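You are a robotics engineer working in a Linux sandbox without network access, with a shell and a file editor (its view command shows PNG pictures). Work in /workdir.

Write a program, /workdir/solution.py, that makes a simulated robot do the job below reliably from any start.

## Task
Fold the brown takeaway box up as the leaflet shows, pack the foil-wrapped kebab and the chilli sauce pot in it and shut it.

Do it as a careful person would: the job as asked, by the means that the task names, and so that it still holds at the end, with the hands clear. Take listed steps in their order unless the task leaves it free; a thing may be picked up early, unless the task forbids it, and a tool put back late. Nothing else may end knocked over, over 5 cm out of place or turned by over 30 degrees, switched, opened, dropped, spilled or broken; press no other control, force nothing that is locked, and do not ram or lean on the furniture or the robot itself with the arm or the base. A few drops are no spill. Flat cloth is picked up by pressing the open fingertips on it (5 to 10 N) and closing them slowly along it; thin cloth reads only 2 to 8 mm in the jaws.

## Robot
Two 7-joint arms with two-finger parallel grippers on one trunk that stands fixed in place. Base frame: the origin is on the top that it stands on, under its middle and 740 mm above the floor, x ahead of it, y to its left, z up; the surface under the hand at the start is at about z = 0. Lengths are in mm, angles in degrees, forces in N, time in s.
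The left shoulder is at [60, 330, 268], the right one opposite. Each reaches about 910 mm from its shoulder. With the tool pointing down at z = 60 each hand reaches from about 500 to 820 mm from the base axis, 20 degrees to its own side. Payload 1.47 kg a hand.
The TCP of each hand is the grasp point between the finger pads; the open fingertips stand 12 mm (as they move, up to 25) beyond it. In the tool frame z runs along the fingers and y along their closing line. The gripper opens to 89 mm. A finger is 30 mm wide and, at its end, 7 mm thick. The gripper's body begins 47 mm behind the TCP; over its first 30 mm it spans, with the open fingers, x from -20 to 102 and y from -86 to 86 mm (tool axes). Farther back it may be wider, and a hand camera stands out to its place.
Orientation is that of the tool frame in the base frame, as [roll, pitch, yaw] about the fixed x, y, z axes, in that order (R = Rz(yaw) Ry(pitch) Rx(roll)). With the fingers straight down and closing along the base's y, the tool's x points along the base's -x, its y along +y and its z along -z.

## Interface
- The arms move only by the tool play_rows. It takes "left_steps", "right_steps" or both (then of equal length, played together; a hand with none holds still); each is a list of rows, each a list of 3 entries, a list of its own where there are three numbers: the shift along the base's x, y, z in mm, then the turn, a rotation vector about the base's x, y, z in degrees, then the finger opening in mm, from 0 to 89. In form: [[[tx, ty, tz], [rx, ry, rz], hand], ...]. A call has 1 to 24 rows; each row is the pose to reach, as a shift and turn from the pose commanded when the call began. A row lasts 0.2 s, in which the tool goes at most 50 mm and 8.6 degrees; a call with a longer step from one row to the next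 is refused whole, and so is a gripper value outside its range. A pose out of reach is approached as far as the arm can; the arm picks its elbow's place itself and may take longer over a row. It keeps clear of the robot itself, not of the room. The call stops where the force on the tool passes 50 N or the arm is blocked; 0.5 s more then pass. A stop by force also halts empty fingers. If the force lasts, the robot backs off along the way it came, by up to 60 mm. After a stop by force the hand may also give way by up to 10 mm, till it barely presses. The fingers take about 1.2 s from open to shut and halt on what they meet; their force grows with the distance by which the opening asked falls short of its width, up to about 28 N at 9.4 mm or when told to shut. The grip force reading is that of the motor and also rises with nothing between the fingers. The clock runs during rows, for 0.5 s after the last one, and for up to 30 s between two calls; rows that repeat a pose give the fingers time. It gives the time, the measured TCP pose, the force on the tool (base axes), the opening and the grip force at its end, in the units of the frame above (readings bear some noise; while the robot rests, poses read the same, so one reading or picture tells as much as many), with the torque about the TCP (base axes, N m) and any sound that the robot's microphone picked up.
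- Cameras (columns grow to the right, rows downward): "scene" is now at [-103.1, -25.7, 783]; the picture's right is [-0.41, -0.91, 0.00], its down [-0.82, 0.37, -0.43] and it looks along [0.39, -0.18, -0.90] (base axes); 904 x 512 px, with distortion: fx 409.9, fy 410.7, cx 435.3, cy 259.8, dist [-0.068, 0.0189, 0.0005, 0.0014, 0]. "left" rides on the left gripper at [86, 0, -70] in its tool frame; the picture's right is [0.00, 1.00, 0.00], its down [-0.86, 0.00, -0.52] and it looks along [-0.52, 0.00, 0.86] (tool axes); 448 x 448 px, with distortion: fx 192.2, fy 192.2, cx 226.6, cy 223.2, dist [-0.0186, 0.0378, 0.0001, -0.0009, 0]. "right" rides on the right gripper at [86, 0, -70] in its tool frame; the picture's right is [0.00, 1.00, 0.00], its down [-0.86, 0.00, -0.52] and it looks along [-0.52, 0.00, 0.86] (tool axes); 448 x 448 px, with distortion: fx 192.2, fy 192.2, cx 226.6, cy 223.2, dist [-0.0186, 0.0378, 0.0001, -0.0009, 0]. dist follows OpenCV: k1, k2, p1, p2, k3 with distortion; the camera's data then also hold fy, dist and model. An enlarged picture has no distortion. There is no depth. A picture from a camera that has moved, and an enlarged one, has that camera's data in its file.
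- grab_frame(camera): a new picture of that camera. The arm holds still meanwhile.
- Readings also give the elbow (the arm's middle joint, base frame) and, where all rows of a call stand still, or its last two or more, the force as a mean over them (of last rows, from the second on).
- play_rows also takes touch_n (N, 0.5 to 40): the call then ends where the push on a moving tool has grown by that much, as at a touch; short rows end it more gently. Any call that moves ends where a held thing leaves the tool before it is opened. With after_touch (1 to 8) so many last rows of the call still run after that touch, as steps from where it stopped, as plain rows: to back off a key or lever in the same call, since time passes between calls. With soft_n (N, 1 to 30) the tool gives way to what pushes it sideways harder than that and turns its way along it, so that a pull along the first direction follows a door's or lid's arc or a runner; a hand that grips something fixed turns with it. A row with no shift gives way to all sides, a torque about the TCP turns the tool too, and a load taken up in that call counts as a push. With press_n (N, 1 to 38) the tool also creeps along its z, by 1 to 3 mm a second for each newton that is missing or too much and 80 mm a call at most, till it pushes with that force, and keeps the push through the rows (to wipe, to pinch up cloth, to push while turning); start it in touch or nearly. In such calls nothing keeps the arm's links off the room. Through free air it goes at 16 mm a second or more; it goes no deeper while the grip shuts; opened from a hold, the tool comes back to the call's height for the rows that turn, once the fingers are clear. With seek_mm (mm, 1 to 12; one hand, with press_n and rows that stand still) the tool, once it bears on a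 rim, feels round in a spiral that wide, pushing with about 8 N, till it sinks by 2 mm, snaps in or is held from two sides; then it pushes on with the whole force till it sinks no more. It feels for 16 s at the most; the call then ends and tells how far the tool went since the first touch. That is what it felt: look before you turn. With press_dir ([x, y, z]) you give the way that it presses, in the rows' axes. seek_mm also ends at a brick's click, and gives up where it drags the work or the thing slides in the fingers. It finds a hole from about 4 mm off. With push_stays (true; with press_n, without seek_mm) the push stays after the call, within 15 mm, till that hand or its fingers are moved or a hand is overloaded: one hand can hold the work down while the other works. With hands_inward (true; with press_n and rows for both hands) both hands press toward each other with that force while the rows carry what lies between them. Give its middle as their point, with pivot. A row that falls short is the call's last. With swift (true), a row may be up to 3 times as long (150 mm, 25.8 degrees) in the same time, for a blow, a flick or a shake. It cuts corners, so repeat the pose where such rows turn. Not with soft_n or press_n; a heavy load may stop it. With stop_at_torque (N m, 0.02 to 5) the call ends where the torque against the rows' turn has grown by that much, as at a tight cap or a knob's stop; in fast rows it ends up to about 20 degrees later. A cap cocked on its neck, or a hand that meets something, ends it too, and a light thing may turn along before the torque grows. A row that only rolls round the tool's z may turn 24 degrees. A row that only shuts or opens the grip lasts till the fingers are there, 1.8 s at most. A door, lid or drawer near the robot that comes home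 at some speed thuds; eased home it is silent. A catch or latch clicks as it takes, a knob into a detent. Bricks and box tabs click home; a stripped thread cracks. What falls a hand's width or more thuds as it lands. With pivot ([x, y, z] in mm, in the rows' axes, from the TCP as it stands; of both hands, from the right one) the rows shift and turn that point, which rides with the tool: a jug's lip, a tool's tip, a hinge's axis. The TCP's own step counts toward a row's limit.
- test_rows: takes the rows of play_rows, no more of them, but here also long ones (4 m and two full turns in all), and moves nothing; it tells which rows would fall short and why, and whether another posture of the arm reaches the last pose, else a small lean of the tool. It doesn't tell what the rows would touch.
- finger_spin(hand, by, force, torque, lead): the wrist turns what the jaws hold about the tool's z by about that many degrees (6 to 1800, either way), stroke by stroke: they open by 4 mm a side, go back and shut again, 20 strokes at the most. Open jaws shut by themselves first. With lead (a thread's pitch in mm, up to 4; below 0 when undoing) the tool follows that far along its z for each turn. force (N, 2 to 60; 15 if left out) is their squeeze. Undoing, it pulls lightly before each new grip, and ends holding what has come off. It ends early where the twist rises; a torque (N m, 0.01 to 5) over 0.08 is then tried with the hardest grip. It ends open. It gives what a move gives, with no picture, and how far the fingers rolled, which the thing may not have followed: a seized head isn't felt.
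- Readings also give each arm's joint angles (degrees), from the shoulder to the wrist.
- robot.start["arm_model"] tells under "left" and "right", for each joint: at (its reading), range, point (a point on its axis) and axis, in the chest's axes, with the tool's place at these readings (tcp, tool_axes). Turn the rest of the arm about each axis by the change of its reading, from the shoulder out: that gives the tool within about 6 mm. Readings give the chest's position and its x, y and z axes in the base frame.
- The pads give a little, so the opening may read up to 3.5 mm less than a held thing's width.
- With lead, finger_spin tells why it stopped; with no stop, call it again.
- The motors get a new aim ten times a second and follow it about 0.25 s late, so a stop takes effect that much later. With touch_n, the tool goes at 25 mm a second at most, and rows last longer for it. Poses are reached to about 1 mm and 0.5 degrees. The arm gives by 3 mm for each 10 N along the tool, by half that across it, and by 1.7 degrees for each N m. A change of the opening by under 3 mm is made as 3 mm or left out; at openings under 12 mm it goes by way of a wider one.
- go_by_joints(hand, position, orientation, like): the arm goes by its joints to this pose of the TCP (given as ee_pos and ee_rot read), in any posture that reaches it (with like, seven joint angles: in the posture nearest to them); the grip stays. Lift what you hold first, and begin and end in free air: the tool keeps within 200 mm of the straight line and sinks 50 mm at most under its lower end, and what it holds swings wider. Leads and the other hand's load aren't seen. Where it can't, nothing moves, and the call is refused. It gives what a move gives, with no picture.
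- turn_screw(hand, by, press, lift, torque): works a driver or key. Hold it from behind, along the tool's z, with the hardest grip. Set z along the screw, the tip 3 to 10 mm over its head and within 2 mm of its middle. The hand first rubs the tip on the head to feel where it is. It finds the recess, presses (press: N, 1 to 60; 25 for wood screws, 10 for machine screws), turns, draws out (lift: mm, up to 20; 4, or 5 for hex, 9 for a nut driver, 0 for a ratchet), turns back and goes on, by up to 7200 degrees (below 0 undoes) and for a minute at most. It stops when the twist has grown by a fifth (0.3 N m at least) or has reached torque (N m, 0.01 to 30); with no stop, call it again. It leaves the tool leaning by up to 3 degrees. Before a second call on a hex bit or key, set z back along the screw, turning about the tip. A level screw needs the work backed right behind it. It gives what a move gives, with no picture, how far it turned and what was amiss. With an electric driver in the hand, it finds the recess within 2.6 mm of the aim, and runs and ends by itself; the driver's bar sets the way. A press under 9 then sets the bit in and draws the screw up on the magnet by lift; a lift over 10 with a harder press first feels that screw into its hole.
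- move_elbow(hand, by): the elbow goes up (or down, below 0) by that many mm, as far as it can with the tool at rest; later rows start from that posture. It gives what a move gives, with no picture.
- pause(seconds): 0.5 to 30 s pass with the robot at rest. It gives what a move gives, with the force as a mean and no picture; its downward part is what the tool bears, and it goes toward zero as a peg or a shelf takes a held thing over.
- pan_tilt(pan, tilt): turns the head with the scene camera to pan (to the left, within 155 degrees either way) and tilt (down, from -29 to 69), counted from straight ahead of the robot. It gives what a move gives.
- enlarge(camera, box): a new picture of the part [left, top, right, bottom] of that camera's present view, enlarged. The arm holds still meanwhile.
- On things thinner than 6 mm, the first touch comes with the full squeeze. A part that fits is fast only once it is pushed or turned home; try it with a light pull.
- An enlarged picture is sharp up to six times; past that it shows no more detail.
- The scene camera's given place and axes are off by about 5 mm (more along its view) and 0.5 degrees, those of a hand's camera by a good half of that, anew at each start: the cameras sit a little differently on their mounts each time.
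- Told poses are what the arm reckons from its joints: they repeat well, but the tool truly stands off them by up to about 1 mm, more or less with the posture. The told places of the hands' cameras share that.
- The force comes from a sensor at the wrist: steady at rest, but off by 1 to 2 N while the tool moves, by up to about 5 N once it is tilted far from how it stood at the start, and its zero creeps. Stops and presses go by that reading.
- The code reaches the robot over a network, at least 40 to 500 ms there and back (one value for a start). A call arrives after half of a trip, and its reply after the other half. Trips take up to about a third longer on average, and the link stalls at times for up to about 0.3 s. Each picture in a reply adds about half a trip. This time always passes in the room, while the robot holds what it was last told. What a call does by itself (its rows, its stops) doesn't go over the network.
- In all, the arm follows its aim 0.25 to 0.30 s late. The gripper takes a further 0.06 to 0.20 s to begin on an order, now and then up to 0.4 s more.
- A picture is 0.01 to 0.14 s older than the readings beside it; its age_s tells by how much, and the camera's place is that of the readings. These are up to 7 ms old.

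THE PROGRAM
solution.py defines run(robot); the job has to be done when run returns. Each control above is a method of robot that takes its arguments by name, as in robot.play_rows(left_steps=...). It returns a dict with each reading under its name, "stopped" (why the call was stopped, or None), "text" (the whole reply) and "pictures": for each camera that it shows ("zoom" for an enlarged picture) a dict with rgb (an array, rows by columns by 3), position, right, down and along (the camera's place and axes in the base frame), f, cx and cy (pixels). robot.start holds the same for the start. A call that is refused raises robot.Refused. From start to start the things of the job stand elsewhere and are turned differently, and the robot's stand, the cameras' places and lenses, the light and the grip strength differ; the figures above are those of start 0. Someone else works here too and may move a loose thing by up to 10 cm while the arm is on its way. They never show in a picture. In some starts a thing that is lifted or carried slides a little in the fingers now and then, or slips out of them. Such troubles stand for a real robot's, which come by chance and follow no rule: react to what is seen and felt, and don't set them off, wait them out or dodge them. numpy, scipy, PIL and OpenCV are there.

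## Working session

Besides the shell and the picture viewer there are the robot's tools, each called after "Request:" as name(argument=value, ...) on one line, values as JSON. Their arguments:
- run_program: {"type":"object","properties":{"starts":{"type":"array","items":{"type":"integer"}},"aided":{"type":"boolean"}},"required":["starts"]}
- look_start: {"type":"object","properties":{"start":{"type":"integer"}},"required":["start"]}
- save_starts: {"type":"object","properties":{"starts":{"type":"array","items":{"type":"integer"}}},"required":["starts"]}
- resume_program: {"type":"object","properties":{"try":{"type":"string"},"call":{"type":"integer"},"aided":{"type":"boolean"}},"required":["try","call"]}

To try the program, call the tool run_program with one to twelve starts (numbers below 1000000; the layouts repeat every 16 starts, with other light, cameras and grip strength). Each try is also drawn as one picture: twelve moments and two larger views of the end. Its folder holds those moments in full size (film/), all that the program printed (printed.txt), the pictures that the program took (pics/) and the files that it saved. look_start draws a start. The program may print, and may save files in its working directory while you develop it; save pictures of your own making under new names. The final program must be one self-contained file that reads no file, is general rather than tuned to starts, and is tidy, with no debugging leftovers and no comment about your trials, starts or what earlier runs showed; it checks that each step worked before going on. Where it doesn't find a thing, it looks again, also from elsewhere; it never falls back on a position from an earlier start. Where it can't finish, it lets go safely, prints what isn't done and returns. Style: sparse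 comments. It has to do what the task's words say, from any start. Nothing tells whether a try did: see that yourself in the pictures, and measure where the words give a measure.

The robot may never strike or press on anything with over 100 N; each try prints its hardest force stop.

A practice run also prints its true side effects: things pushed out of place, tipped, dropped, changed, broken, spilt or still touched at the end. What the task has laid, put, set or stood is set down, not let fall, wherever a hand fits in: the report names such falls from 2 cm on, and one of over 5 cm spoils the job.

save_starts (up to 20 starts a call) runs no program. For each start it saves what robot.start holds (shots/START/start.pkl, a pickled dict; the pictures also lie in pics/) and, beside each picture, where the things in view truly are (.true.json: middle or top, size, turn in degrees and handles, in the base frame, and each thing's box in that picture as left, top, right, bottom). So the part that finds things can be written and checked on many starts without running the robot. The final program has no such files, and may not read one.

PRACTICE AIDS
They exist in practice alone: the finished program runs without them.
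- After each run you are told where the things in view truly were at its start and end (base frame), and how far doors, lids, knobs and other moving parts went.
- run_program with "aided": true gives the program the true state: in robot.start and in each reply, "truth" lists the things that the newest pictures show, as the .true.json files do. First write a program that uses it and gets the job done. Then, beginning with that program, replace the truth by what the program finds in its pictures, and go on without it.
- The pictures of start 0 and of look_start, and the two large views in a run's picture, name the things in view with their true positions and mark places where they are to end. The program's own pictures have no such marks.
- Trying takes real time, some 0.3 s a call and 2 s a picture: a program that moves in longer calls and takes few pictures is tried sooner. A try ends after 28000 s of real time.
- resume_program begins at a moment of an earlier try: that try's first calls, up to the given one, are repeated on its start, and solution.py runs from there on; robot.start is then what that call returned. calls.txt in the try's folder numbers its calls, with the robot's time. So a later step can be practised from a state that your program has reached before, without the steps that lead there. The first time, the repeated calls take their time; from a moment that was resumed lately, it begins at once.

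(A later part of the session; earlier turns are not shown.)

```bash
cd /workdir && ls && wc -l *.py && cat core.py
```

```text
__pycache__
cam.py
coll.py
core.py
dev.py
dry.py
job.py
kin.py
ld.py
lg.sh
lib0.py
mk.py
mk.sh
pics
run.py
runs
shots
solution.py
start0
steps.py
tmp
vision.py
    23 cam.py
   103 coll.py
   279 core.py
    93 dev.py
    63 dry.py
   467 job.py
     7 kin.py
    24 ld.py
   106 lib0.py
    14 mk.py
     7 run.py
  1438 solution.py
   294 steps.py
   340 vision.py
  3258 total
import numpy as np
import cv2
from scipy.optimize import least_squares
from scipy.spatial.transform import Rotation

EX, EY, EZ = np.eye(3)
SIDE = {"left": 1, "right": -1}
OTHER = {"left": "right", "right": "left"}
CARD = 1.8
HALF_X, HALF_Y, WALL, LID = 63.5, 100.5, 60.0, 123.5
POT_RADIUS, POT_HEIGHT = 23.5, 28.0


def unit(v):
    v = np.asarray(v, float)
    return v / np.linalg.norm(v)


def sin(deg):
    return np.sin(np.radians(deg))


def cos(deg):
    return np.cos(np.radians(deg))


def rot(axis, deg):
    return Rotation.from_rotvec(unit(axis) * np.radians(deg)).as_matrix()


def rotvec(R):
    return np.degrees(Rotation.from_matrix(R).as_rotvec())


def down(camera_yaw):
    """Tool pointing down, its camera towards the given direction."""
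    x = np.array([cos(camera_yaw), sin(camera_yaw), 0.0])
    return np.column_stack([x, np.cross(-EZ, x), -EZ])


def bearing(v):
    return np.degrees(np.arctan2(v[1], v[0]))


def wrap(deg):
    return (deg + 180) % 360 - 180


def split(R):
    """A tool's rotation as a lean (rotation vector) and the direction of its camera."""
    axis = np.cross(-EZ, R[:, 2])
    lean = axis / max(1e-9, np.linalg.norm(axis)) * np.arctan2(np.linalg.norm(axis), -R[2, 2])
    return np.degrees(lean), bearing(Rotation.from_rotvec(-lean).apply(R[:, 0]))


def tip_length(opening):
    """How far the fingertips stand beyond the TCP."""
    return -29.9 + np.sqrt(55.2 ** 2 - (opening / 2 - 9.3) ** 2)


class Failed(Exception):
    pass


class Slipped(Failed):
    pass


class Hopeless(Failed):
    pass


class Arm:
    def __init__(self, model, chest):
        self.at = np.array(model["at"])
        self.points = np.array(model["point"]) + chest
        self.axes = np.array([unit(a) for a in model["axis"]])
        self.tcp = np.array(model["tcp"]) + chest
        self.tool = Rotation.from_matrix(np.array(model["tool_axes"]).T).as_matrix()
        self.shoulder = self.points[0]

    def outward(self, point):
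        return bearing(np.asarray(point)[:2] - self.shoulder[:2])

    def forward(self, q):
        R, t, points, axes = np.eye(3), np.zeros(3), [], []
        turns = Rotation.from_rotvec(self.axes * np.radians(q - self.at)[:, None]).as_matrix()
        for point, axis, turn in zip(self.points, self.axes, turns):
            points.append(R @ point + t)
            axes.append(R @ axis)
            t, R = t + R @ (point - turn @ point), R @ turn
        return R @ self.tcp + t, R @ self.tool, np.array(points), np.array(axes)

    def links(self, q):
        """Balls (middle, radius) that fill the arm."""
        tcp, tool, points, _ = self.forward(np.array(q, float))
        chain = [self.shoulder * [1, 1, 0], *points[[1, 2, 3, 5, 6]], tcp - 70 * tool[:, 2]]
        return [(self.shoulder, 88)] + [(a + (b - a) * k, 70) for a, b in zip(chain, chain[1:])
                                        for k in np.linspace(0, 1, 2 + int(np.linalg.norm(b - a) // 45))]

    def posture(self, p, R, twist=30):
        """Joint angles for a TCP pose with the elbow up. The twist keeps it from sticking out sideways."""
        q = np.array([self.outward(p) * np.sign(self.axes[0][2]) - twist, 0, twist, 120, 0, 50, 0.0])
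        for _ in range(80):
            tcp, tool, points, axes = self.forward(q)
            error = np.r_[(p - tcp) / 300, np.radians(rotvec(R @ tool.T)), np.radians(twist - q[2])]
            J = np.vstack([np.cross(axes, tcp - points).T / 300, axes.T, np.eye(7)[2]])
            step = np.linalg.solve(J.T @ J + 1e-4 * np.eye(7), J.T @ error)
            q += np.degrees(step * min(1, 0.4 / max(1e-9, np.abs(step).max())))
            if np.abs(error).max() < 1e-4:
                break
        q[6] = (q[6] + 180) % 360 - 180
        return q


class Hands:
    """Moves the hands through poses (point between the fingertips, rotation, opening)."""

    def __init__(self, robot):
        self.robot, self.last = robot, robot.start
        chest = np.array(robot.start["chest position"])
        self.arms = {h: Arm(robot.start["arm_model"][h], chest) for h in SIDE}
        self.opening = {h: float(np.clip(round(self.last[h + "_grip_width"]), 0, 89)) for h in SIDE}
        self.aim = {h: self.measured(h) for h in SIDE}
        self.clicks = 0

    def call(self, name, **args):
        try:
            reply = getattr(self.robot, name)(**args)
        except self.robot.Refused as refusal:
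            raise Failed(f"{name} was refused: {refusal}")
        if "left_ee_pos" in reply:
            self.last = reply
        self.clicks += sum(line.count("click") for line in reply["text"].splitlines() if line.startswith("heard"))
        return reply

    def measured(self, hand):
        R = Rotation.from_euler("xyz", self.last[hand + "_ee_rot"], degrees=True).as_matrix()
        return np.array(self.last[hand + "_ee_pos"], float), R

    def sync(self, hand):
        self.aim[hand] = self.measured(hand)

    def force(self, hand):
        return np.array(self.last[hand + "_contact_force"], float)

    def width(self, hand):
        return self.last[hand + "_grip_width"]

    def grips(self, hand):
        return self.opening[hand] < 60 and self.width(hand) > self.opening[hand] + (0.8 if self.opening[hand] else 0.3)

    def tip(self, hand):
        p, R = self.measured(hand)
        return p + R[:, 2] * tip_length(self.opening[hand])

    def pose(self, hand):
        p, R = self.aim[hand]
        return p + R[:, 2] * tip_length(self.opening[hand]), R, self.opening[hand]

    def _turn(self, hand, start, end):
        """Lean and camera direction at the start, and their change by the way that the wrist can go."""
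        (lean0, yaw0), (lean1, yaw1) = split(start[1]), split(end[1])
        out0, out1 = (self.arms[hand].outward(pose[0]) for pose in (start, end))
        by = wrap(yaw1 - out1) - wrap(yaw0 - out0) + wrap(out1 - out0)
        if abs(by) > 330:
            by = wrap(by)
        return np.r_[lean0[:2], yaw0], np.r_[(lean1 - lean0)[:2], by]

    def _rows(self, paths, step, turn):
        now = {h: self.pose(h) for h in paths}
        rows = {h: [] for h in paths}
        for i in range(max(map(len, paths.values()))):
            goal = {}
            for h, path in paths.items():
                given = (*path[min(i, len(path) - 1)], None, None)
                goal[h] = [old if new is None else new for old, new in zip(now[h], given)]
            shift = {h: np.asarray(goal[h][0], float) - now[h][0] for h in paths}
            turns = {h: self._turn(h, now[h], goal[h]) for h in paths}
            n = max(1, *(int(np.ceil(max(np.linalg.norm(shift[h]) / step,
                                         (np.hypot(*turns[h][1][:2]) + abs(turns[h][1][2])) / turn) - 1e-3))
                         for h in paths))
            for h in paths:
                for k in np.arange(1, n + 1) / n:
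                    a, b, yaw = turns[h][0] + k * turns[h][1]
                    R = Rotation.from_rotvec(np.radians([a, b, 0])).as_matrix() @ down(yaw)
                    opening = now[h][2] + k * (goal[h][2] - now[h][2])
                    rows[h].append((now[h][0] + k * shift[h] - R[:, 2] * tip_length(opening), R, opening))
                now[h] = (now[h][0] + shift[h], goal[h][1], goal[h][2])
        return rows

    def play(self, paths, step=30.0, turn=8.0, loaded=False, **options):
        """Plays the paths together. True if a touch that was asked for ended them."""
        rows = self._rows(paths, step, turn)
        while count := len(next(iter(rows.values()))):
            size = int(np.ceil(count / np.ceil(count / min(24, 170 // turn))))
            steps = {h + "_steps": [[(p - self.aim[h][0]).tolist(), rotvec(R @ self.aim[h][1].T).tolist(), float(g)]
                                    for p, R, g in rows[h][:size]] for h in rows}
            reply = self.call("play_rows", **steps, **options)
            stopped, short = reply["stopped"] or "", "out of reach" in reply["text"]
            for h in rows:
                *self.aim[h], self.opening[h] = rows[h][size - 1]
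                if stopped or short or "press_n" in options:
                    self.sync(h)
            if "as was asked" in stopped:
                return True
            if "held thing left" in stopped and loaded:
                raise Slipped("it slipped from the fingers")
            if "held thing left" in stopped and not short:
                size = int(np.argmin([sum(np.linalg.norm(rows[h][i][0] - self.aim[h][0]) +
                                          5 * np.linalg.norm(rotvec(rows[h][i][1] @ self.aim[h][1].T)) for h in rows)
                                      for i in range(size)]))
            elif stopped or short:
                raise Failed("the arm stopped: " + (stopped or reply["text"].split("out of reach")[1][:160]))
            rows = {h: rows[h][size:] for h in rows}
        return False

    def move(self, hand, *path, **options):
        return self.play({hand: path}, **options)

    def shift(self, hand, by, **options):
        return self.move(hand, (self.pose(hand)[0] + by,), **options)

    def grip(self, hand, opening):
        p, R = self.aim[hand]
        self.move(hand, (p + R[:, 2] * tip_length(opening), None, opening))

    def swing(self, hand, tip, R, opening=None, twist=30):
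        """Goes through free air by the joints."""
        if opening not in (None, self.opening[hand]):
            self.grip(hand, opening)
        p = np.asarray(tip, float) - R[:, 2] * tip_length(self.opening[hand])
        reply = self.call("go_by_joints", hand=hand, position=p.tolist(),
                          orientation=Rotation.from_matrix(R).as_euler("xyz", degrees=True).tolist(),
                          like=self.arms[hand].posture(p, R, twist).tolist())
        self.sync(hand)
        if reply["stopped"]:
            raise Failed("the arm stopped: " + reply["stopped"])

    def press(self, hand, newtons, direction=-EZ, stays=False, **extra):
        if stays:
            extra["push_stays"] = True
        self.move(hand, *[(None,)] * 4, press_n=newtons, press_dir=unit(direction).tolist(), **extra)

    def touch(self, hand, by, newtons=1.5, step=1.5):
        return self.shift(hand, by, touch_n=newtons, step=step)

    def leave(self, hand, by):
        """Backs out of a contact, after which the aim and the reading agree again."""
        self.shift(hand, by, step=10)
        self.sync(hand)


class Frame:
    """The box's frame: x towards its front wall, y along its length."""

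    def __init__(self, x, y, heading):
        self.origin, self.heading, self.R = np.array([x, y, 0.0]), heading, rot(EZ, heading)

    def at(self, x, y, z):
        return self.origin + self.R @ np.array([x, y, z], float)

    def world(self, points):
        return self.origin + np.asarray(points) @ self.R.T

    def local(self, point):
        return (np.asarray(point) - self.origin) @ self.R

    def near(self, other, mm, degrees):
        return np.linalg.norm(self.origin - other.origin) < mm and abs(wrap(self.heading - other.heading)) < degrees

    def side(self, hand):
        """The sign of y on this hand's side of the box."""
        return SIDE[hand] * (1 if cos(self.heading) > 0 else -1)

    def tool(self, camera_yaw, lean_x=0.0, lean_y=0.0):
        """Tool pointing down, with the wrist leaning towards the box's x and y by so many degrees."""
        lean = Rotation.from_rotvec(np.radians([-lean_y, lean_x, 0.0])).as_matrix()
        return self.R @ lean @ down(camera_yaw)
```

```bash
cd /workdir && cat vision.py
```

```text
EAR = [(3, 0), (57, 0), (57, 33), (42.5, 58.5), (7, 58.5), (3, 55)]
WING = [(2, 0), (6, 12), (16, 26), (31, 39), (52, 50), (75, 51.5), (101, 51.5), (119, 0)]
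TUCK_FLAP = [(0, -89), (38, -88), (50, -81), (55, -70), (55, 70), (50, 81), (38, 88), (0, 89)]
INNER_WALL = [(0, -61), (58.5, -58), (58.5, 58), (0, 61)]


def panels(folds):
    """The corners of each panel in the box's frame, given the angles of its creases."""
    def across(side, angle):
        return np.array([side * cos(angle), 0, sin(angle)])

    def along(t, angle):
        return np.array([0, t * cos(angle), sin(angle)])

    def sheet(origin, u, v, outline):
        return origin + np.array(outline, float) @ np.array([u, v])

    def strip(length, half):
        return [(0, -half), (length, -half), (length, half), (0, half)]

    def flap(origin, side, angle, t, fold, outline):
        return sheet(origin, across(side, angle), t * EY * cos(fold) + across(side, angle + 90) * sin(fold), outline)

    front, back = folds.get("front", 0), folds.get("back", 0)
    lid = back + folds.get("lid", 0)
    front_foot, back_foot = np.array([HALF_X, 0, 1]), np.array([-HALF_X, 0, 1])
    hinge = back_foot + WALL * across(-1, back)
    parts = {"base": sheet(back_foot, EX, EY, strip(2 * HALF_X, HALF_Y)),
             "front": sheet(front_foot, across(1, front), EY, strip(WALL - 0.5, 98.5)),
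             "back": sheet(back_foot, across(-1, back), EY, strip(WALL, 98.5)),
             "lid": sheet(hinge, across(-1, lid), EY, strip(LID, 93)),
             "tuck": sheet(hinge + LID * across(-1, lid), across(-1, lid + folds.get("tuck", 0)), EY, TUCK_FLAP)}
    for t in (-1, 1):
        parts["front ear", t] = flap(front_foot + t * 98.5 * EY, 1, front, t, folds.get(("front ear", t), 0), EAR)
        parts["back ear", t] = flap(back_foot + t * 98.5 * EY, -1, back, t, folds.get(("back ear", t), 0), EAR)
        parts["wing", t] = flap(hinge + t * 93 * EY, -1, lid, t, folds.get(("wing", t), 0), WING)
        side, foot = folds.get(("side", t), 0), np.array([0, t * HALF_Y, 1])
        parts["side", t] = sheet(foot, along(t, side), EX, strip(WALL + 0.5, 64))
        top, rolled = foot + (WALL + 0.5) * along(t, side), folds.get(("inner", t), 0)
        parts["top", t] = sheet(top, along(t, side + rolled), EX, strip(4.5, 61))
        parts["inner", t] = sheet(top + 4.5 * along(t, side + rolled), along(t, side + 2 * rolled), EX, INNER_WALL)
    return parts


def settled(folds):
    """The panels whose places the folds tell exactly: those that lie flat or are locked."""
    names = ["base"] + [(name, t) for name in ("side", "top", "inner") for t in (-1, 1) if folds.get(("side", t), 0) % 90 == 0]
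    if not folds.get("back"):
        names += ["back", "lid", "tuck"] + [(name, t) for name in ("back ear", "wing") for t in (-1, 1)]
    if not folds.get("front"):
        names += ["front", ("front ear", -1), ("front ear", 1)]
    elif 90 in (folds.get(("side", -1)), folds.get(("side", 1))):
        names += ["front", "back"]
    return names


def sample(image, uv):
    uv = np.asarray(uv, np.float32)
    if not uv.size:
        return np.zeros(uv.shape[:-1] + image.shape[2:], image.dtype)
    rows = uv.reshape(-1, uv.shape[-2], 2) if uv.ndim > 2 else uv[None]
    values = cv2.remap(image, rows[..., 0], rows[..., 1], cv2.INTER_LINEAR, borderValue=0)
    return values.reshape(uv.shape[:-1] + image.shape[2:])


def blur(image, sigma):
    return cv2.GaussianBlur(image, (0, 0), sigma)


def disc(radius):
    return cv2.getStructuringElement(cv2.MORPH_ELLIPSE, (2 * int(radius) + 1,) * 2)


def grid(x0, x1, y0, y1, step, z=0.0):
    x, y = np.meshgrid(np.arange(x0, x1, step), np.arange(y0, y1, step), indexing="ij")
    return np.dstack([x, y, np.full(x.shape, z)]).astype(float)


class View:
    """A picture, white-balanced on the table, and the camera that took it."""

    def __init__(self, camera, shot, mount, links, cast=None):
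        self.camera, self.shot, self.mount, self.links = camera, shot, mount, links
        rgb = shot["rgb"].astype(np.float32) + 1
        if cast is None:
            seen = sample(blur(rgb, 1), self.project(grid(120, 320, -430, 430, 8))).reshape(-1, 3)
            seen = seen[(seen[:, 1] > 40) & (np.abs(seen[:, 0] - seen[:, 2]) < 0.28 * seen[:, 1])]
            white = np.median(seen[seen[:, 1] >= np.percentile(seen[:, 1], 40)], axis=0)
        else:
            seen = blur(rgb, 1)[::3, ::3].reshape(-1, 3) / cast
            off = np.ptp(seen, axis=1) / seen[:, 1] + (seen[:, 1] < 70)
            white = cast * np.percentile(seen[off <= max(0.06, np.percentile(off, 3)), 1], 65)
        self.cast, self.rgb = white / white[1], np.float32(rgb / white)
        self.tint = self.rgb @ np.float32([1, -1.3, 0.3])
        self.card = np.clip(blur(self.tint, 1.2) / blur(self.rgb[..., 1], 1.2) / 0.105, 0, 1.3)
        clear = (blur(self.rgb.max(-1), 1.5) > 0.27).astype(np.uint8)
        if camera != "scene":
            clear[int(shot["cy"] + 0.7 * shot["f"]):] = 0
        self.clear = cv2.erode(clear, disc(4), borderValue=0)

    def place(self, mount=None):
        mount = self.mount if mount is None else mount
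        axes = np.array([self.shot["right"], self.shot["down"], self.shot["along"]], float)
        return self.shot["position"] + mount[:3] @ axes, Rotation.from_rotvec(np.radians(mount[3:])).as_matrix().T @ axes

    def project(self, points, mount=None):
        position, axes = self.place(mount)
        x, y, z = np.moveaxis((np.asarray(points, float) - position) @ axes.T, -1, 0)
        x, y = np.clip(x / np.maximum(z, 1), -3, 3), np.clip(y / np.maximum(z, 1), -3, 3)
        k1, k2, p1, p2, k3 = self.shot.get("dist", np.zeros(5))
        r2 = x * x + y * y
        scale = 1 + r2 * (k1 + r2 * (k2 + r2 * k3))
        x, y = x * scale + 2 * p1 * x * y + p2 * (r2 + 2 * x * x), y * scale + p1 * (r2 + 2 * y * y) + 2 * p2 * x * y
        return np.stack([self.shot["cx"] + self.shot["f"] * x, self.shot["cy"] + self.shot.get("fy", self.shot["f"]) * y], -1)

    def ground(self, uv, z=0.0):
        """The points at height z that these pixels show."""
        shot, (position, axes) = self.shot, self.place()
        K = np.array([[shot["f"], 0, shot["cx"]], [0, shot.get("fy", shot["f"]), shot["cy"]], [0, 0, 1]])
        xy = cv2.undistortPoints(np.reshape(uv, (-1, 1, 2)).astype(float), K, np.array(shot.get("dist", np.zeros(5)), float))
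        rays = xy[:, 0] @ axes[:2] + axes[2]
        return position + rays * (z - position[2]) / rays[:, 2:]

    def pixels_per_mm(self, point):
        position, axes = self.place()
        return self.shot["f"] / max(100, (point - position) @ axes[2])

    def shows(self, points):
        """Which points are in the picture, not seen too flatly and not behind the robot."""
        position, uv = self.place()[0], self.project(points)
        rays = points - position
        seen = (sample(self.clear, uv) > 0) & (np.hypot(rays[..., 0], rays[..., 1]) < -1.5 * rays[..., 2])
        rays /= np.linalg.norm(rays, axis=-1, keepdims=True)
        for centre, radius in self.links:
            to = centre - position
            if np.linalg.norm(to) > 150:
                seen &= rays @ to < np.sqrt(to @ to - radius ** 2)
        return seen

    def silhouette(self, f, polygons):
        mask = np.zeros(self.card.shape, np.uint8)
        for corners in polygons:
            cv2.fillPoly(mask, [np.round(self.project(f.world(corners)) * 16).astype(np.int32)], 1, shift=4)
        return mask

    def outline(self, f, folds):
        """Points of the settled panels on the box's silhouette, and the outward normals there in the picture."""
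        parts, sure, points, tangents = panels(folds), settled(folds), [], []
        for name in sure:
            for a, b in zip(parts[name], np.roll(parts[name], -1, 0)):
                length = np.linalg.norm(b - a)
                steps = np.arange(4, length - 3, 4)
                points += [a + (b - a) * s / length for s in steps]
                tangents += [(b - a) / length] * len(steps)
        points = np.array(points)
        uv, scale = self.project(f.world(points)), self.pixels_per_mm(f.origin)
        normals = (self.project(f.world(points + tangents)) - uv) @ [[0, 1], [-1, 0]]
        normals /= np.linalg.norm(normals, axis=1, keepdims=True) + 1e-9
        loose = self.silhouette(f, [corners for name, corners in parts.items() if name not in sure])
        mask = self.silhouette(f, parts.values()) | cv2.dilate(loose, disc(4 * scale))
        covered = [sum(sample(mask, uv + way * d * normals) for d in (2, 3 + 2 * scale, 3 + 5 * scale)) for way in (1, -1)]
        normals[covered[0] > covered[1]] *= -1
        keep = (np.minimum(*covered) == 0) & (np.maximum(*covered) == 3)
        return points[keep], normals[keep]

    def edges(self, f, folds, reach):
        """Where the card's edge is seen, within so many mm of the outline."""
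        points, normals = self.outline(f, folds)
        uv = self.project(f.world(points))
        span = int(reach * self.pixels_per_mm(f.origin)) + 5
        offsets = np.arange(-span, span + 1)
        lines = uv[:, None] + offsets[:, None] * normals[:, None]
        card = sample(self.card, lines)
        drop = np.minimum(card[:, :-8], card[:, 2:-6]).clip(0, 1) - np.maximum(card[:, 8:], card[:, 6:-2])
        best = np.argmax(drop - 0.1 * np.abs(offsets[4:-4]) / span, axis=1)
        lines = uv[:, None] + (offsets[4 + best, None] + np.arange(-5, 6))[..., None] * normals[:, None]
        beside = normals[:, None] @ [[0, 1], [-1, 0]]
        tint = np.mean([sample(self.tint, lines + k * beside) for k in range(-2, 3)], axis=0)
        inside, outside = tint[:, :3].mean(1, keepdims=True), tint[:, -3:].mean(1, keepdims=True)
        shift = ((tint[:, 2:-2] - outside) / np.maximum(inside - outside, 1e-3)).sum(1) - 3.5
        found = lines[:, 5] + shift[:, None] * normals
        keep = (drop.max(1) > 0.4) & (np.abs(shift) < 3) & (found > 6).all(1) & (found < np.array(self.card.shape[::-1]) - 7).all(1)
        return points[keep], normals[keep], found[keep]


def search(view, folds, guess, headings):
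    """The rough pose at which the box's outline best parts card from the rest."""
    step, half = 4, 340
    seen = sample((view.card > 0.6).astype(np.float32), view.project(grid(-300, 800, -800, 800, step)))
    best, pose = -np.inf, guess
    for heading in headings:
        f = Frame(*guess.origin[:2], heading)
        points, normals = view.outline(f, folds)
        uv, template = view.project(f.world(points)), np.zeros((2 * half // step + 1,) * 2, np.float32)
        for depth in (-10, -5, 5, 10):
            spots = view.ground(uv + depth * view.pixels_per_mm(f.origin) * normals) - f.origin
            cells = np.clip(np.round((spots[:, :2] + half) / step).astype(int), 0, len(template) - 1)
            np.add.at(template, tuple(cells.T), -np.sign(depth))
        score = cv2.matchTemplate(seen, blur(template, 0.7), cv2.TM_CCORR)
        i, j = np.unravel_index(np.argmax(score), score.shape)
        if score[i, j] > best:
            best, pose = score[i, j], Frame(i * step - 300 + half, j * step - 800 + half, heading)
    return pose


def fit(views, f, folds, calibrate=False, freedom=30):
    """The box's pose from its edges in these views, and the share of its visible outline that agrees with it.
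    To calibrate is to correct the mounts of their cameras as well."""
    cameras = {view.camera: view.mount for view in views} if calibrate else {}
    spread = np.r_[[0.7] * len(views), np.ravel([[5, 5, 7, 0.5, 0.5, 0.5] if c == "scene" else [3, 3, 4, 0.3, 0.3, 0.3] for c in cameras])]
    start = np.r_[f.origin[:2], f.heading]
    x = np.r_[start, np.zeros(len(views)), np.ravel(list(cameras.values()))]

    def mounts(x):
        return dict(zip(cameras, x[3 + len(views):].reshape(-1, 6)))

    def misfit(x):
        return np.concatenate([((view.project(Frame(*x[:3]).world(points), mounts(x).get(view.camera)) - found) * normals).sum(1) + swell
                               for view, (points, normals, found), swell in zip(views, edges, x[3:])])

    for reach, slack in ((16, 4), (8, 1.5), (4, 1), (3, 1)):
        edges = [view.edges(Frame(*x[:3]), folds, reach) for view in views]
        if sum(len(points) for points, *_ in edges) < 15:
            return f, 0

        def cost(x):
            miss = misfit(x) / slack
            return np.r_[np.sign(miss) * np.sqrt(np.log1p(miss ** 2)), (x[:3] - start) / [freedom, freedom, 30], x[3:] / spread]

        x = least_squares(cost, x, method="lm").x
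        for camera, mount in mounts(x).items():
            cameras[camera][:] = mount
    f = Frame(*x[:3])
    visible = sum(view.shows(f.world(view.outline(f, folds)[0])).sum() for view in views)
    shown = np.concatenate([view.shows(f.world(points)) for view, (points, *_) in zip(views, edges)])
    return f, (shown & (np.abs(misfit(x)) < 1.5)).sum() / max(30, visible)


def likeness(views, f, options):
    """How well each set of folds explains where the views show card, in square mm."""
    scores = np.zeros(len(options))
    for view in views:
        uv = np.stack(np.indices(view.card.shape)[::-1], -1)[::3, ::3]
        seen = view.shows(view.ground(uv).reshape(*uv.shape[:2], 3))
        weight = seen * (2 * view.card[::3, ::3].clip(0, 1) - 1) * (3 / view.pixels_per_mm(f.origin)) ** 2
        scores += [(weight * view.silhouette(f, panels(folds).values())[::3, ::3]).sum() for folds in options]
    return scores


class Plan:
    """The table as one view shows it, seen from above at a given height."""
    STEP = 2.5

    def __init__(self, view, z, edge):
        self.points = grid(-40, edge - 4, -740, 740, self.STEP, z)
        uv, self.seen = view.project(self.points), view.shows(self.points)
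        red, green, blue = np.moveaxis(blur(np.log(sample(view.rgb, uv) + 0.02), 0.7), -1, 0)
        self.light, self.cool = green, blue - red
        self.red = self.seen & (red - green > 0.45) & (green - blue < 0.3)
        self.green = self.seen & (green - red > 0.12) & (green - blue > 0.25)
        self.card = self.seen & (sample(view.card, uv) > 0.6) & (red - green < 0.4)
        self.pale = self.seen & (np.abs(red - green) < 0.09) & (np.abs(green - blue) < 0.13) & (green > -0.75)

    def peak(self, score):
        cell = np.unravel_index(np.argmax(score), score.shape)
        return score[cell], self.points[cell] * [1, 1, 0]


def table_edge(view):
    points = grid(220, 620, -400, 400, 2)
    uv = view.project(points)
    rgb = sample(view.rgb, uv)
    solid = (sample(view.card, uv) > 0.6) | ((rgb.min(-1) > 0.6) & (np.ptp(rgb, axis=-1) < 0.1))
    share = blur(solid.astype(np.float32), 1).mean(1)
    drop = share[:-6] - share[6:]
    return points[np.argmax(drop) + 3, 0, 0] if drop.max() > 0.3 else None


def patch(yaw, u0, u1, v0, v1):
    i, j = np.mgrid[-36:37, -36:37] * Plan.STEP
    u, v = i * cos(yaw) + j * sin(yaw), j * cos(yaw) - i * sin(yaw)
    return np.clip(0.5 + np.minimum(np.minimum(u - u0, u1 - u), np.minimum(v - v0, v1 - v)) / Plan.STEP, 0, 1)


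def mean_over(image, shape):
    return cv2.filter2D(image.astype(np.float32), -1, np.float32(shape / shape.sum()), borderType=cv2.BORDER_CONSTANT)


def find_kebab(view, edge):
    """The best match for a foil roll, by its outline and its lighter, bluer top: (score, middle, direction)."""
    plan = Plan(view, 21, edge)
    pale = cv2.erode(plan.pale.astype(np.uint8), disc(1)).astype(np.float32)
    sheen = plan.light + 5 * plan.cool
    slope = np.array(np.gradient(sheen)) * cv2.erode(pale, disc(1))
    sheen = pale * np.clip(sheen - blur(sheen * pale, 16) / (blur(pale, 16) + 1e-3), -0.3, 0.3)
    on_table = mean_over(plan.pale | plan.card | ~plan.seen, patch(0, -80, 80, -80, 80)) > 0.8

    def match(yaw):
        def both(image, *box):
            return np.array([mean_over(image, patch(yaw + way, *box)) for way in (0, 180)])

        along, across = (np.minimum(np.abs(slope[0] * cos(a) + slope[1] * sin(a)), 0.12) for a in (yaw, yaw + 90))
        top = mean_over(sheen, patch(yaw, -64, 64, -14, 14))
        top -= 0.7 * both(sheen, -60, 60, 17, 29).max(0) + 0.3 * both(sheen, 68, 80, -14, 14).mean(0)
        sides = (both(across, -55, 55, 12, 21) - both(across, -55, 55, 26, 38)).min(0)
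        ends = (both(along, 62, 72, -12, 12) - both(along, 75, 87, -12, 12)).mean(0)
        return *plan.peak(on_table * (top + 2 * sides + 2 * ends)), yaw

    yaw = max(map(match, range(0, 180, 10)), key=lambda found: found[0])[2]
    return max(map(match, range(yaw - 8, yaw + 9, 2)), key=lambda found: found[0])


def foil_in_box(view, f):
    """The middle and direction of the foil that shows within the box's rim, if any."""
    points = f.world(grid(-56, 57, -92, 93, 2, 24))
    foil = (sample(view.card, view.project(points)) < 0.6) & view.shows(points)
    points = points[cv2.morphologyEx(foil.astype(np.uint8), cv2.MORPH_OPEN, disc(3)) > 0] * [1, 1, 0]
    if 450 < len(points) < 1700:
        return points.mean(0), bearing(np.linalg.eigh(np.cov(points[:, :2].T))[1][:, 1])


def find_pots(view, edge):
    """The sauce pots in view: (colour, middle)."""
    plan, pots = Plan(view, POT_HEIGHT - 1, edge), []
    for colour, mask in (("red", plan.red), ("green", plan.green)):
        count, labels = cv2.connectedComponents(cv2.morphologyEx(mask.astype(np.uint8), cv2.MORPH_CLOSE, disc(3)))
        for blob in (labels == i for i in range(1, count)):
            rim = (cv2.dilate(blob.astype(np.uint8), disc(5)) > 0) & ~blob
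            if 1100 < blob.sum() * Plan.STEP ** 2 < 3600 and plan.seen[rim].mean() > 0.85 and (plan.pale | plan.card)[rim].mean() > 0.4:
                points = plan.points[blob] * [1, 1, 0]
                away = Frame(0, 0, bearing(points.mean(0) - view.place()[0]))
                low, high = np.percentile(away.local(points), (1, 99), axis=0)
                pots.append((colour, away.at(high[0] - POT_RADIUS + 1.5, (low[1] + high[1]) / 2, 0)))
    cells = np.stack(np.indices(plan.seen.shape)[::-1], -1)
    ways = np.array([(cos(a), sin(a)) for a in range(0, 360, 15)]) / Plan.STEP
    steps = [sample(plan.light * plan.pale - ~plan.pale, cells + 19 * way) - sample(plan.light * plan.seen, cells + 27 * way) for way in ways]
    score, middle = plan.peak(np.sort(steps, axis=0)[1:5].mean(0))
    return pots + [("white", middle)] * int(score > 0.08)
```

```bash
cd /workdir && cat steps.py
```

```text
def rest(b, hand, out=0):
    tip = np.array([360 + out, SIDE[hand] * 345, 300])
    if np.linalg.norm(b.pose(hand)[0] - tip) > 20:
        b.swing(hand, tip, down(0), twist=0)


def pinch(b, hand, what):
    b.move(hand, (None, None, min(20, b.opening[hand])), (None, None, 0), *[(None,)] * 4, step=5)
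    if not b.grips(hand):
        raise Failed(f"the fingers missed the {what}")


def hold(b, hand, point, newtons, **options):
    b.move(hand, (point + EZ * 10,))
    if not b.touch(hand, -EZ * 20, 3, 2):
        raise Failed("there was nothing to hold down")
    b.press(hand, newtons, stays=True, **options)


def release(b, hand, *points):
    b.leave(hand, EZ * 15)
    b.move(hand, *[(point,) for point in points])
    rest(b, hand)


def catch_edge(b, hand, start, inward):
    """Lifts the flat front wall a little, by the friction of a finger on its edge. Gives the place of that finger."""
    for push in (7, 9, 11):
        b.move(hand, (start + EZ * 30,), (start + EZ * 9,))
        b.touch(hand, -EZ * 15, 2, 1)
        idle = b.force(hand)
        if not b.touch(hand, inward * 18, 4, 1):
            break
        b.press(hand, push, inward)
        p = b.pose(hand)[0]
        b.move(hand, *[(p + inward * (1 + WALL - np.sqrt(WALL ** 2 - z * z)) + EZ * z,) for z in range(2, 13, 2)])
        if (idle - b.force(hand)) @ inward > 2.5:
            return p
    raise Failed("the front wall could not be lifted")


def wall_pad(f, s, hinge, radius, angle, lean, opening):
    """The outer finger on the outside of the leaning front wall."""
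    at = hinge + [radius * cos(angle) - opening / 2 * cos(lean), 0, radius * sin(angle) + opening / 2 * sin(lean)]
    return f.at(*at), f.tool(s * 90, lean), opening


def lift_front(b, f, hand):
    s = SIDE[hand]
    hinge = f.local(catch_edge(b, hand, f.at(139, s * 35, 0), -f.R[:, 0])) - [7 + WALL, 0, 0]
    b.move(hand, *[(f.at(*(hinge + [7 + (WALL - 1) * cos(a), 0, (WALL - 1) * sin(a)])),) for a in range(16, 49, 4)], step=8)
    b.move(hand, wall_pad(f, s, hinge, 80, 35, 2.5, 0), wall_pad(f, s, hinge, 85, 22, 10, 0))
    b.sync(hand)
    return hinge


def scoop_front(b, f, hand, hinge):
    s = SIDE[hand]
    b.move(hand, *[wall_pad(f, s, hinge, r, a, 20, 55) for r, a in ((80, 22), (70, 4))])
    b.move(hand, *[wall_pad(f, s, hinge, r, a, 20, 55) for r, a in ((56, 6), (50, 15), (47, 30), (44, 45))], step=5)
    b.move(hand, *[wall_pad(f, s, hinge, r, a, 20, opening) for r, a, opening in ((40, 60, 35), (35, 67, 14), (35, 70, 0))], step=5)
    pinch(b, hand, "front wall")


def carry(b, hand, f, frames):
    p, R, _ = b.pose(hand)
    local, tool = f.local(p), f.R.T @ R
    b.move(hand, *[(g.at(*local), g.R @ tool) for g in frames], step=15, turn=5, loaded=True)


def hold_flap(b, f, hand):
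    t = f.side(hand)
    b.swing(hand, f.at(0, t * 203, 110), f.tool(t * 90, 0, t * 14), 88)
    hold(b, hand, f.at(0, t * 203, 0), 26, soft_n=2)


def wall_pose(f, side, y, radius, angle, lean, reach=0.0, lean_y=0.0):
    """The finger's leading corner on the outside of the front (side 1) or back wall."""
    corner = f.at(side * (HALF_X + radius * cos(angle) + sin(angle)), y, 1 + radius * sin(angle) - cos(angle))
    R = f.R @ rot(EY, side * lean) @ rot(EX, -lean_y) @ down(180)
    return corner - side * 15 * R[:, 0] + reach * R[:, 2], R, 0


def crease_front(b, f, hand):
    y = -f.side(hand) * 45
    b.move(hand, (None, None, 30), (None,), (None,))
    p = b.pose(hand)[0]
    b.move(hand, (p + f.R @ [22, 0, 0], None, 50), (p + f.R @ [35, 0, 60],))
    start = wall_pose(f, 1, y, 68, 22, 12)
    b.move(hand, (start[0] + EZ * 90, start[1], 0), start)
    b.move(hand, *[wall_pose(f, 1, y, 50, a, 12) for a in (35, 50, 65, 80, 95)],
           *[wall_pose(f, 1, y, 50, a, 12 - (a - 95) * 0.2) for a in (110, 120, 130, 140)], step=10)
    b.move(hand, wall_pose(f, 1, y, 50, 153, 2), step=3)
    b.call("pause", seconds=14)
    b.move(hand, *[wall_pose(f, 1, y, 50, a, 5) for a in range(140, 60, -10)], step=10)
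    b.shift(hand, EZ * 70)


def raise_back(b, f, hand):
    """Lifts the lid, and the back wall with it, by the tuck flap that overhangs the table."""
    lean_y = f.side(hand) * 20
    start = wall_pose(f, -1, 0, 250, 0, 12, 22, lean_y)
    b.move(hand, (f.at(-200, 0, 120), start[1], 0), (start[0] + EZ * 70,), start)
    if not b.touch(hand, f.R[:, 0] * 22, 1.5, 1.5):
        raise Failed("the finger did not meet the tuck flap")
    radius = -f.local(b.tip(hand) - 22 * start[1][:, 2] - 15 * start[1][:, 0])[0] - HALF_X
    b.move(hand, *[wall_pose(f, -1, 0, radius - 0.5 - min(a, 40) / 10, a, 12 + a / 3, 22, lean_y * (1 - a / 90))
                   for a in range(3, 91, 3)], step=15)


def crease_back(b, f, hand):
    t = f.side(hand)

    def pushed(angle):
        return wall_pose(f, -1, -t * 45, 50, angle, min(52, 42 - (angle - 92) * 0.55))

    b.move(hand, pushed(92), step=15)
    b.move(hand, *map(pushed, (100, 110, 120, 130, 140, 146, 150, 153, 156)), step=8)
    b.call("pause", seconds=14)
    b.move(hand, *map(pushed, range(140, 60, -10)), step=10)
    b.move(hand, (f.at(-130, t * 20, 60),), (f.at(-150, t * 240, 120),))


def take_front(b, f, hand):
    t = f.side(hand)
    b.swing(hand, f.at(15, t * 190, 130), f.tool(t * 90), 50)
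    b.move(hand, (f.at(68, t * 70, 100),), (f.at(68, t * 70, 36),))
    b.move(hand, (f.at(HALF_X, t * 70, 36), None, 20), step=5)
    pinch(b, hand, "front wall")


def drop_front(b, f, hand):
    b.move(hand, (None, None, 40), (None,), (None,))
    b.move(hand, (b.pose(hand)[0] + EZ * 70,), (f.at(15, f.side(hand) * 190, 130),))


def ear_pose(f, side, t, angle, radius, z, R):
    """The fingertips on the outside of the ear of the front (side 1) or back wall, at the box's end t."""
    normal = f.R @ [side * cos(angle), t * sin(angle), 0]
    gap = 1 + 15 * abs(normal @ R[:, 0]) + 7 * abs(normal @ R[:, 1])
    return f.at(side * (HALF_X - radius * sin(angle)), t * (98.5 + radius * cos(angle)), z) + gap * normal, R, 0


def fold_ears(b, f, hand):
    t = f.side(hand)

    def back(angle):
        return ear_pose(f, -1, t, angle, 46, 15, f.tool(t * np.interp(angle, (-10, 110), (140, 25)),
                        np.interp(angle, (0, 90), (-4, 8)), t * np.interp(angle, (60, 150), (28, 12))))

    def front(angle, radius=44, z=13):
        return ear_pose(f, 1, t, angle, radius, z, f.tool(180 + t * np.clip(angle, 0, 130)))

    b.swing(hand, f.at(-30, t * 235, 130), f.tool(t * 120, 0, t * 20), 0, twist=0)
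    b.move(hand, (f.at(-100, t * 205, 40), back(-30)[1]), back(-30))
    b.move(hand, *map(back, range(-15, 151, 15)), back(156), step=10)
    b.call("pause", seconds=12)
    b.move(hand, *map(back, (135, 110, 80)), (f.at(10, t * 140, 30),), (f.at(85, t * 150, 85), f.tool(t * 90)), step=15)
    b.move(hand, front(-30, 44, 85), front(-30))
    b.move(hand, *map(front, range(-15, 151, 15)), step=10)
    b.call("pause", seconds=12)
    b.move(hand, *map(front, (125, 100, 70)), front(60, 60, 90), (f.at(10, t * 210, 140),), step=15)


def wing_pose(f, t, angle):
    R = f.tool(t * np.interp(angle, (-10, 110), (125, 52)), np.interp(angle, (0, 110), (0, 14)), t * 17)
    return ear_pose(f, -1, t, angle, 40, 150, R)[0] + f.R @ [-2, -t * 5.5, 0], R, 0


def right_back(b, f, hand):
    """Nudges the back wall upright by the lid's wing. If it leans back, its ear jams the side wall."""
    t, ahead = f.side(hand), f.R[:, 0]
    p, R, _ = wing_pose(f, t, 0)
    b.swing(hand, f.at(-110, t * 200, 230), R, 0)
    b.move(hand, (f.at(-120, t * 185, 200),), (p - 40 * ahead,))
    b.move(hand, (p + 14 * ahead,), (None,), (None,), step=8)
    b.move(hand, (p - 15 * ahead,), (f.at(-95, t * 210, 170),))


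def roll_side(b, f, hand):
    """Raises a side wall from beyond the table's edge and rolls its inner wall over the ears."""
    t = f.side(hand)

    def inner_finger(x, y, z, lean, opening):
        return f.at(x, t * (y + opening / 2 * cos(lean)), z - opening / 2 * sin(lean)), f.tool(180, 8, t * lean), opening

    def under(angle, radius=121, lean=28):
        y, z = 101 + radius * cos(angle), 1 + radius * sin(angle)
        return inner_finger(np.interp(angle, (3, 25), (-25, 38)), y + 13 * cos(lean) - 20 * sin(lean),
                            z - 13 * sin(lean) - 20 * cos(lean), lean, 0)

    def over(angle):
        lean = np.interp(angle, (90, 160), (25, 0))
        gap = 1 + max(0, 8.5 * cos(angle + lean))
        y, z = 99 - 42 * sin(angle) + gap * cos(angle), 62 + 42 * cos(angle) + gap * sin(angle)
        return inner_finger(38, y, z, lean, (102.5 - y) / cos(lean) if angle >= 90 else 50)

    start = under(0, 140)
    b.swing(hand, start[0] + EZ * 150, start[1], 0, twist=0)
    b.move(hand, (start[0] + EZ * 50,), start)
    b.move(hand, *map(under, range(0, 91, 5)), step=12)
    b.move(hand, *map(over, (0, 10, 20, 35, 50, 65, 80, *range(90, 161, 10))), step=8)
    b.move(hand, (f.at(38, t * 98.5, 24), None, 3), *[(None,)] * 4)
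    doubled = b.width(hand) > 4.5
    b.shift(hand, -EZ * 10, step=2)
    b.move(hand, (None, None, 40), (None,), (None,))
    b.move(hand, (f.at(45, t * 98.5, 80),), (f.at(45, t * 98.5, 80), f.tool(t * 90), 0))
    return doubled


def press_side(b, f, hand, x, newtons):
    b.move(hand, (f.at(x, f.side(hand) * 98, 72),))
    b.touch(hand, -EZ * 15, 3, 1)
    b.press(hand, newtons)
    b.leave(hand, EZ * 22)


def lid_point(f, y, lid, fold=0.0, along=0.0):
    """A point of the tuck flap, with the lid raised by so many degrees."""
    return f.at(-HALF_X + LID * cos(lid) + along * cos(lid - fold), y, WALL + 1 + LID * sin(lid) + along * sin(lid - fold))


def take_tuck(b, f, hand, camera=90):
    t = f.side(hand)
    at = lid_point(f, t * 58, 91, 0, 30)
    b.swing(hand, f.at(-66, t * 200, 280), f.tool(t * camera), 60)
    b.move(hand, (at + EZ * 50,), (at,))
    pinch(b, hand, "tuck flap")


def drop_tuck(b, f, hand):
    b.move(hand, (None, None, 40), (None,), (None,))
    p, R, _ = b.pose(hand)
    b.move(hand, (p - 40 * R[:, 2],), (p - 40 * R[:, 2] + EZ * 25, down(split(R)[1])), (f.at(-66, f.side(hand) * 200, 280),))


def fold_wing(b, f, hand):
    t = f.side(hand)

    def wing(angle):
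        return wing_pose(f, t, angle)

    b.swing(hand, f.at(-95, t * 200, 230), wing(-30)[1], 0)
    b.move(hand, (f.at(-105, t * 185, 200),), wing(-30))
    b.move(hand, *map(wing, range(-15, 151, 15)), wing(158), step=10)
    b.call("pause", seconds=12)
    b.move(hand, *map(wing, (135, 110, 75)), (f.at(-30, t * 180, 200),), step=15)


def pin_box(b, f, hand):
    t = f.side(hand)
    b.swing(hand, f.at(5, t * 170, 130), f.tool(t * 90, 0, t * 20), 0)
    hold(b, hand, f.at(35, t * 111, 59), 12, soft_n=2)


def crease_tuck(b, f, hand):
    t = f.side(hand)

    def held(lid, fold):
        return lid_point(f, t * 58, lid, fold, 30), f.tool(-t * 90, 90 - lid + fold)

    b.move(hand, *[held(91 + 30 * k, 93 * k) for k in np.linspace(0, 1, 13)[1:]], step=10)
    b.call("pause", seconds=12)
    b.move(hand, *[held(121 - 17 * k, 93 - 41 * k) for k in np.linspace(0, 1, 7)[1:]], step=10)


def shut_lid(b, f, hand):
    """Leads the lid down with one finger while the other bends the tuck flap in. Gives the lid's height."""
    t = f.side(hand)
    y, R = t * 25, f.tool(t * 90)

    def straddle(lid, depth, front=None):
        rear = (depth * cos(lid) + 1) / sin(lid)
        front = 88 - rear if front is None else front
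        return lid_point(f, y, lid) + f.R @ [(front - rear) / 2, 0, -depth], R, front + rear

    def bent(lid, angle, radius):
        return straddle(lid, radius * sin(angle - lid), radius * cos(angle - lid) + 1)

    b.swing(hand, f.at(-66, t * 200, 280), R, 88)
    b.move(hand, (straddle(104, 15)[0] + EZ * 80,), straddle(104, 15), step=20)
    b.move(hand, *[straddle(lid, 15) for lid in range(96, 47, -8)], step=10)
    b.move(hand, straddle(40, 9), straddle(40, 7, 44), step=8)
    b.move(hand, bent(40, 62, 43), bent(40, 75, 41), bent(39, 90, 38), bent(37, 102, 35), bent(33, 109, 32), step=6)
    b.move(hand, bent(28, 110, 30), bent(24, 110, 28), bent(20, 108, 25), bent(16, 104, 20), step=4)
    half = b.opening[hand] / 2
    b.move(hand, *[(f.at(x + half, y, z),) for x, z in ((5, 74), (25, 71), (42, 68))], step=6)
    b.touch(hand, -EZ * 15, 5, 1)
    b.call("pause", seconds=12)
    height = b.tip(hand)[2]
    b.leave(hand, EZ * 60)
    return height
```

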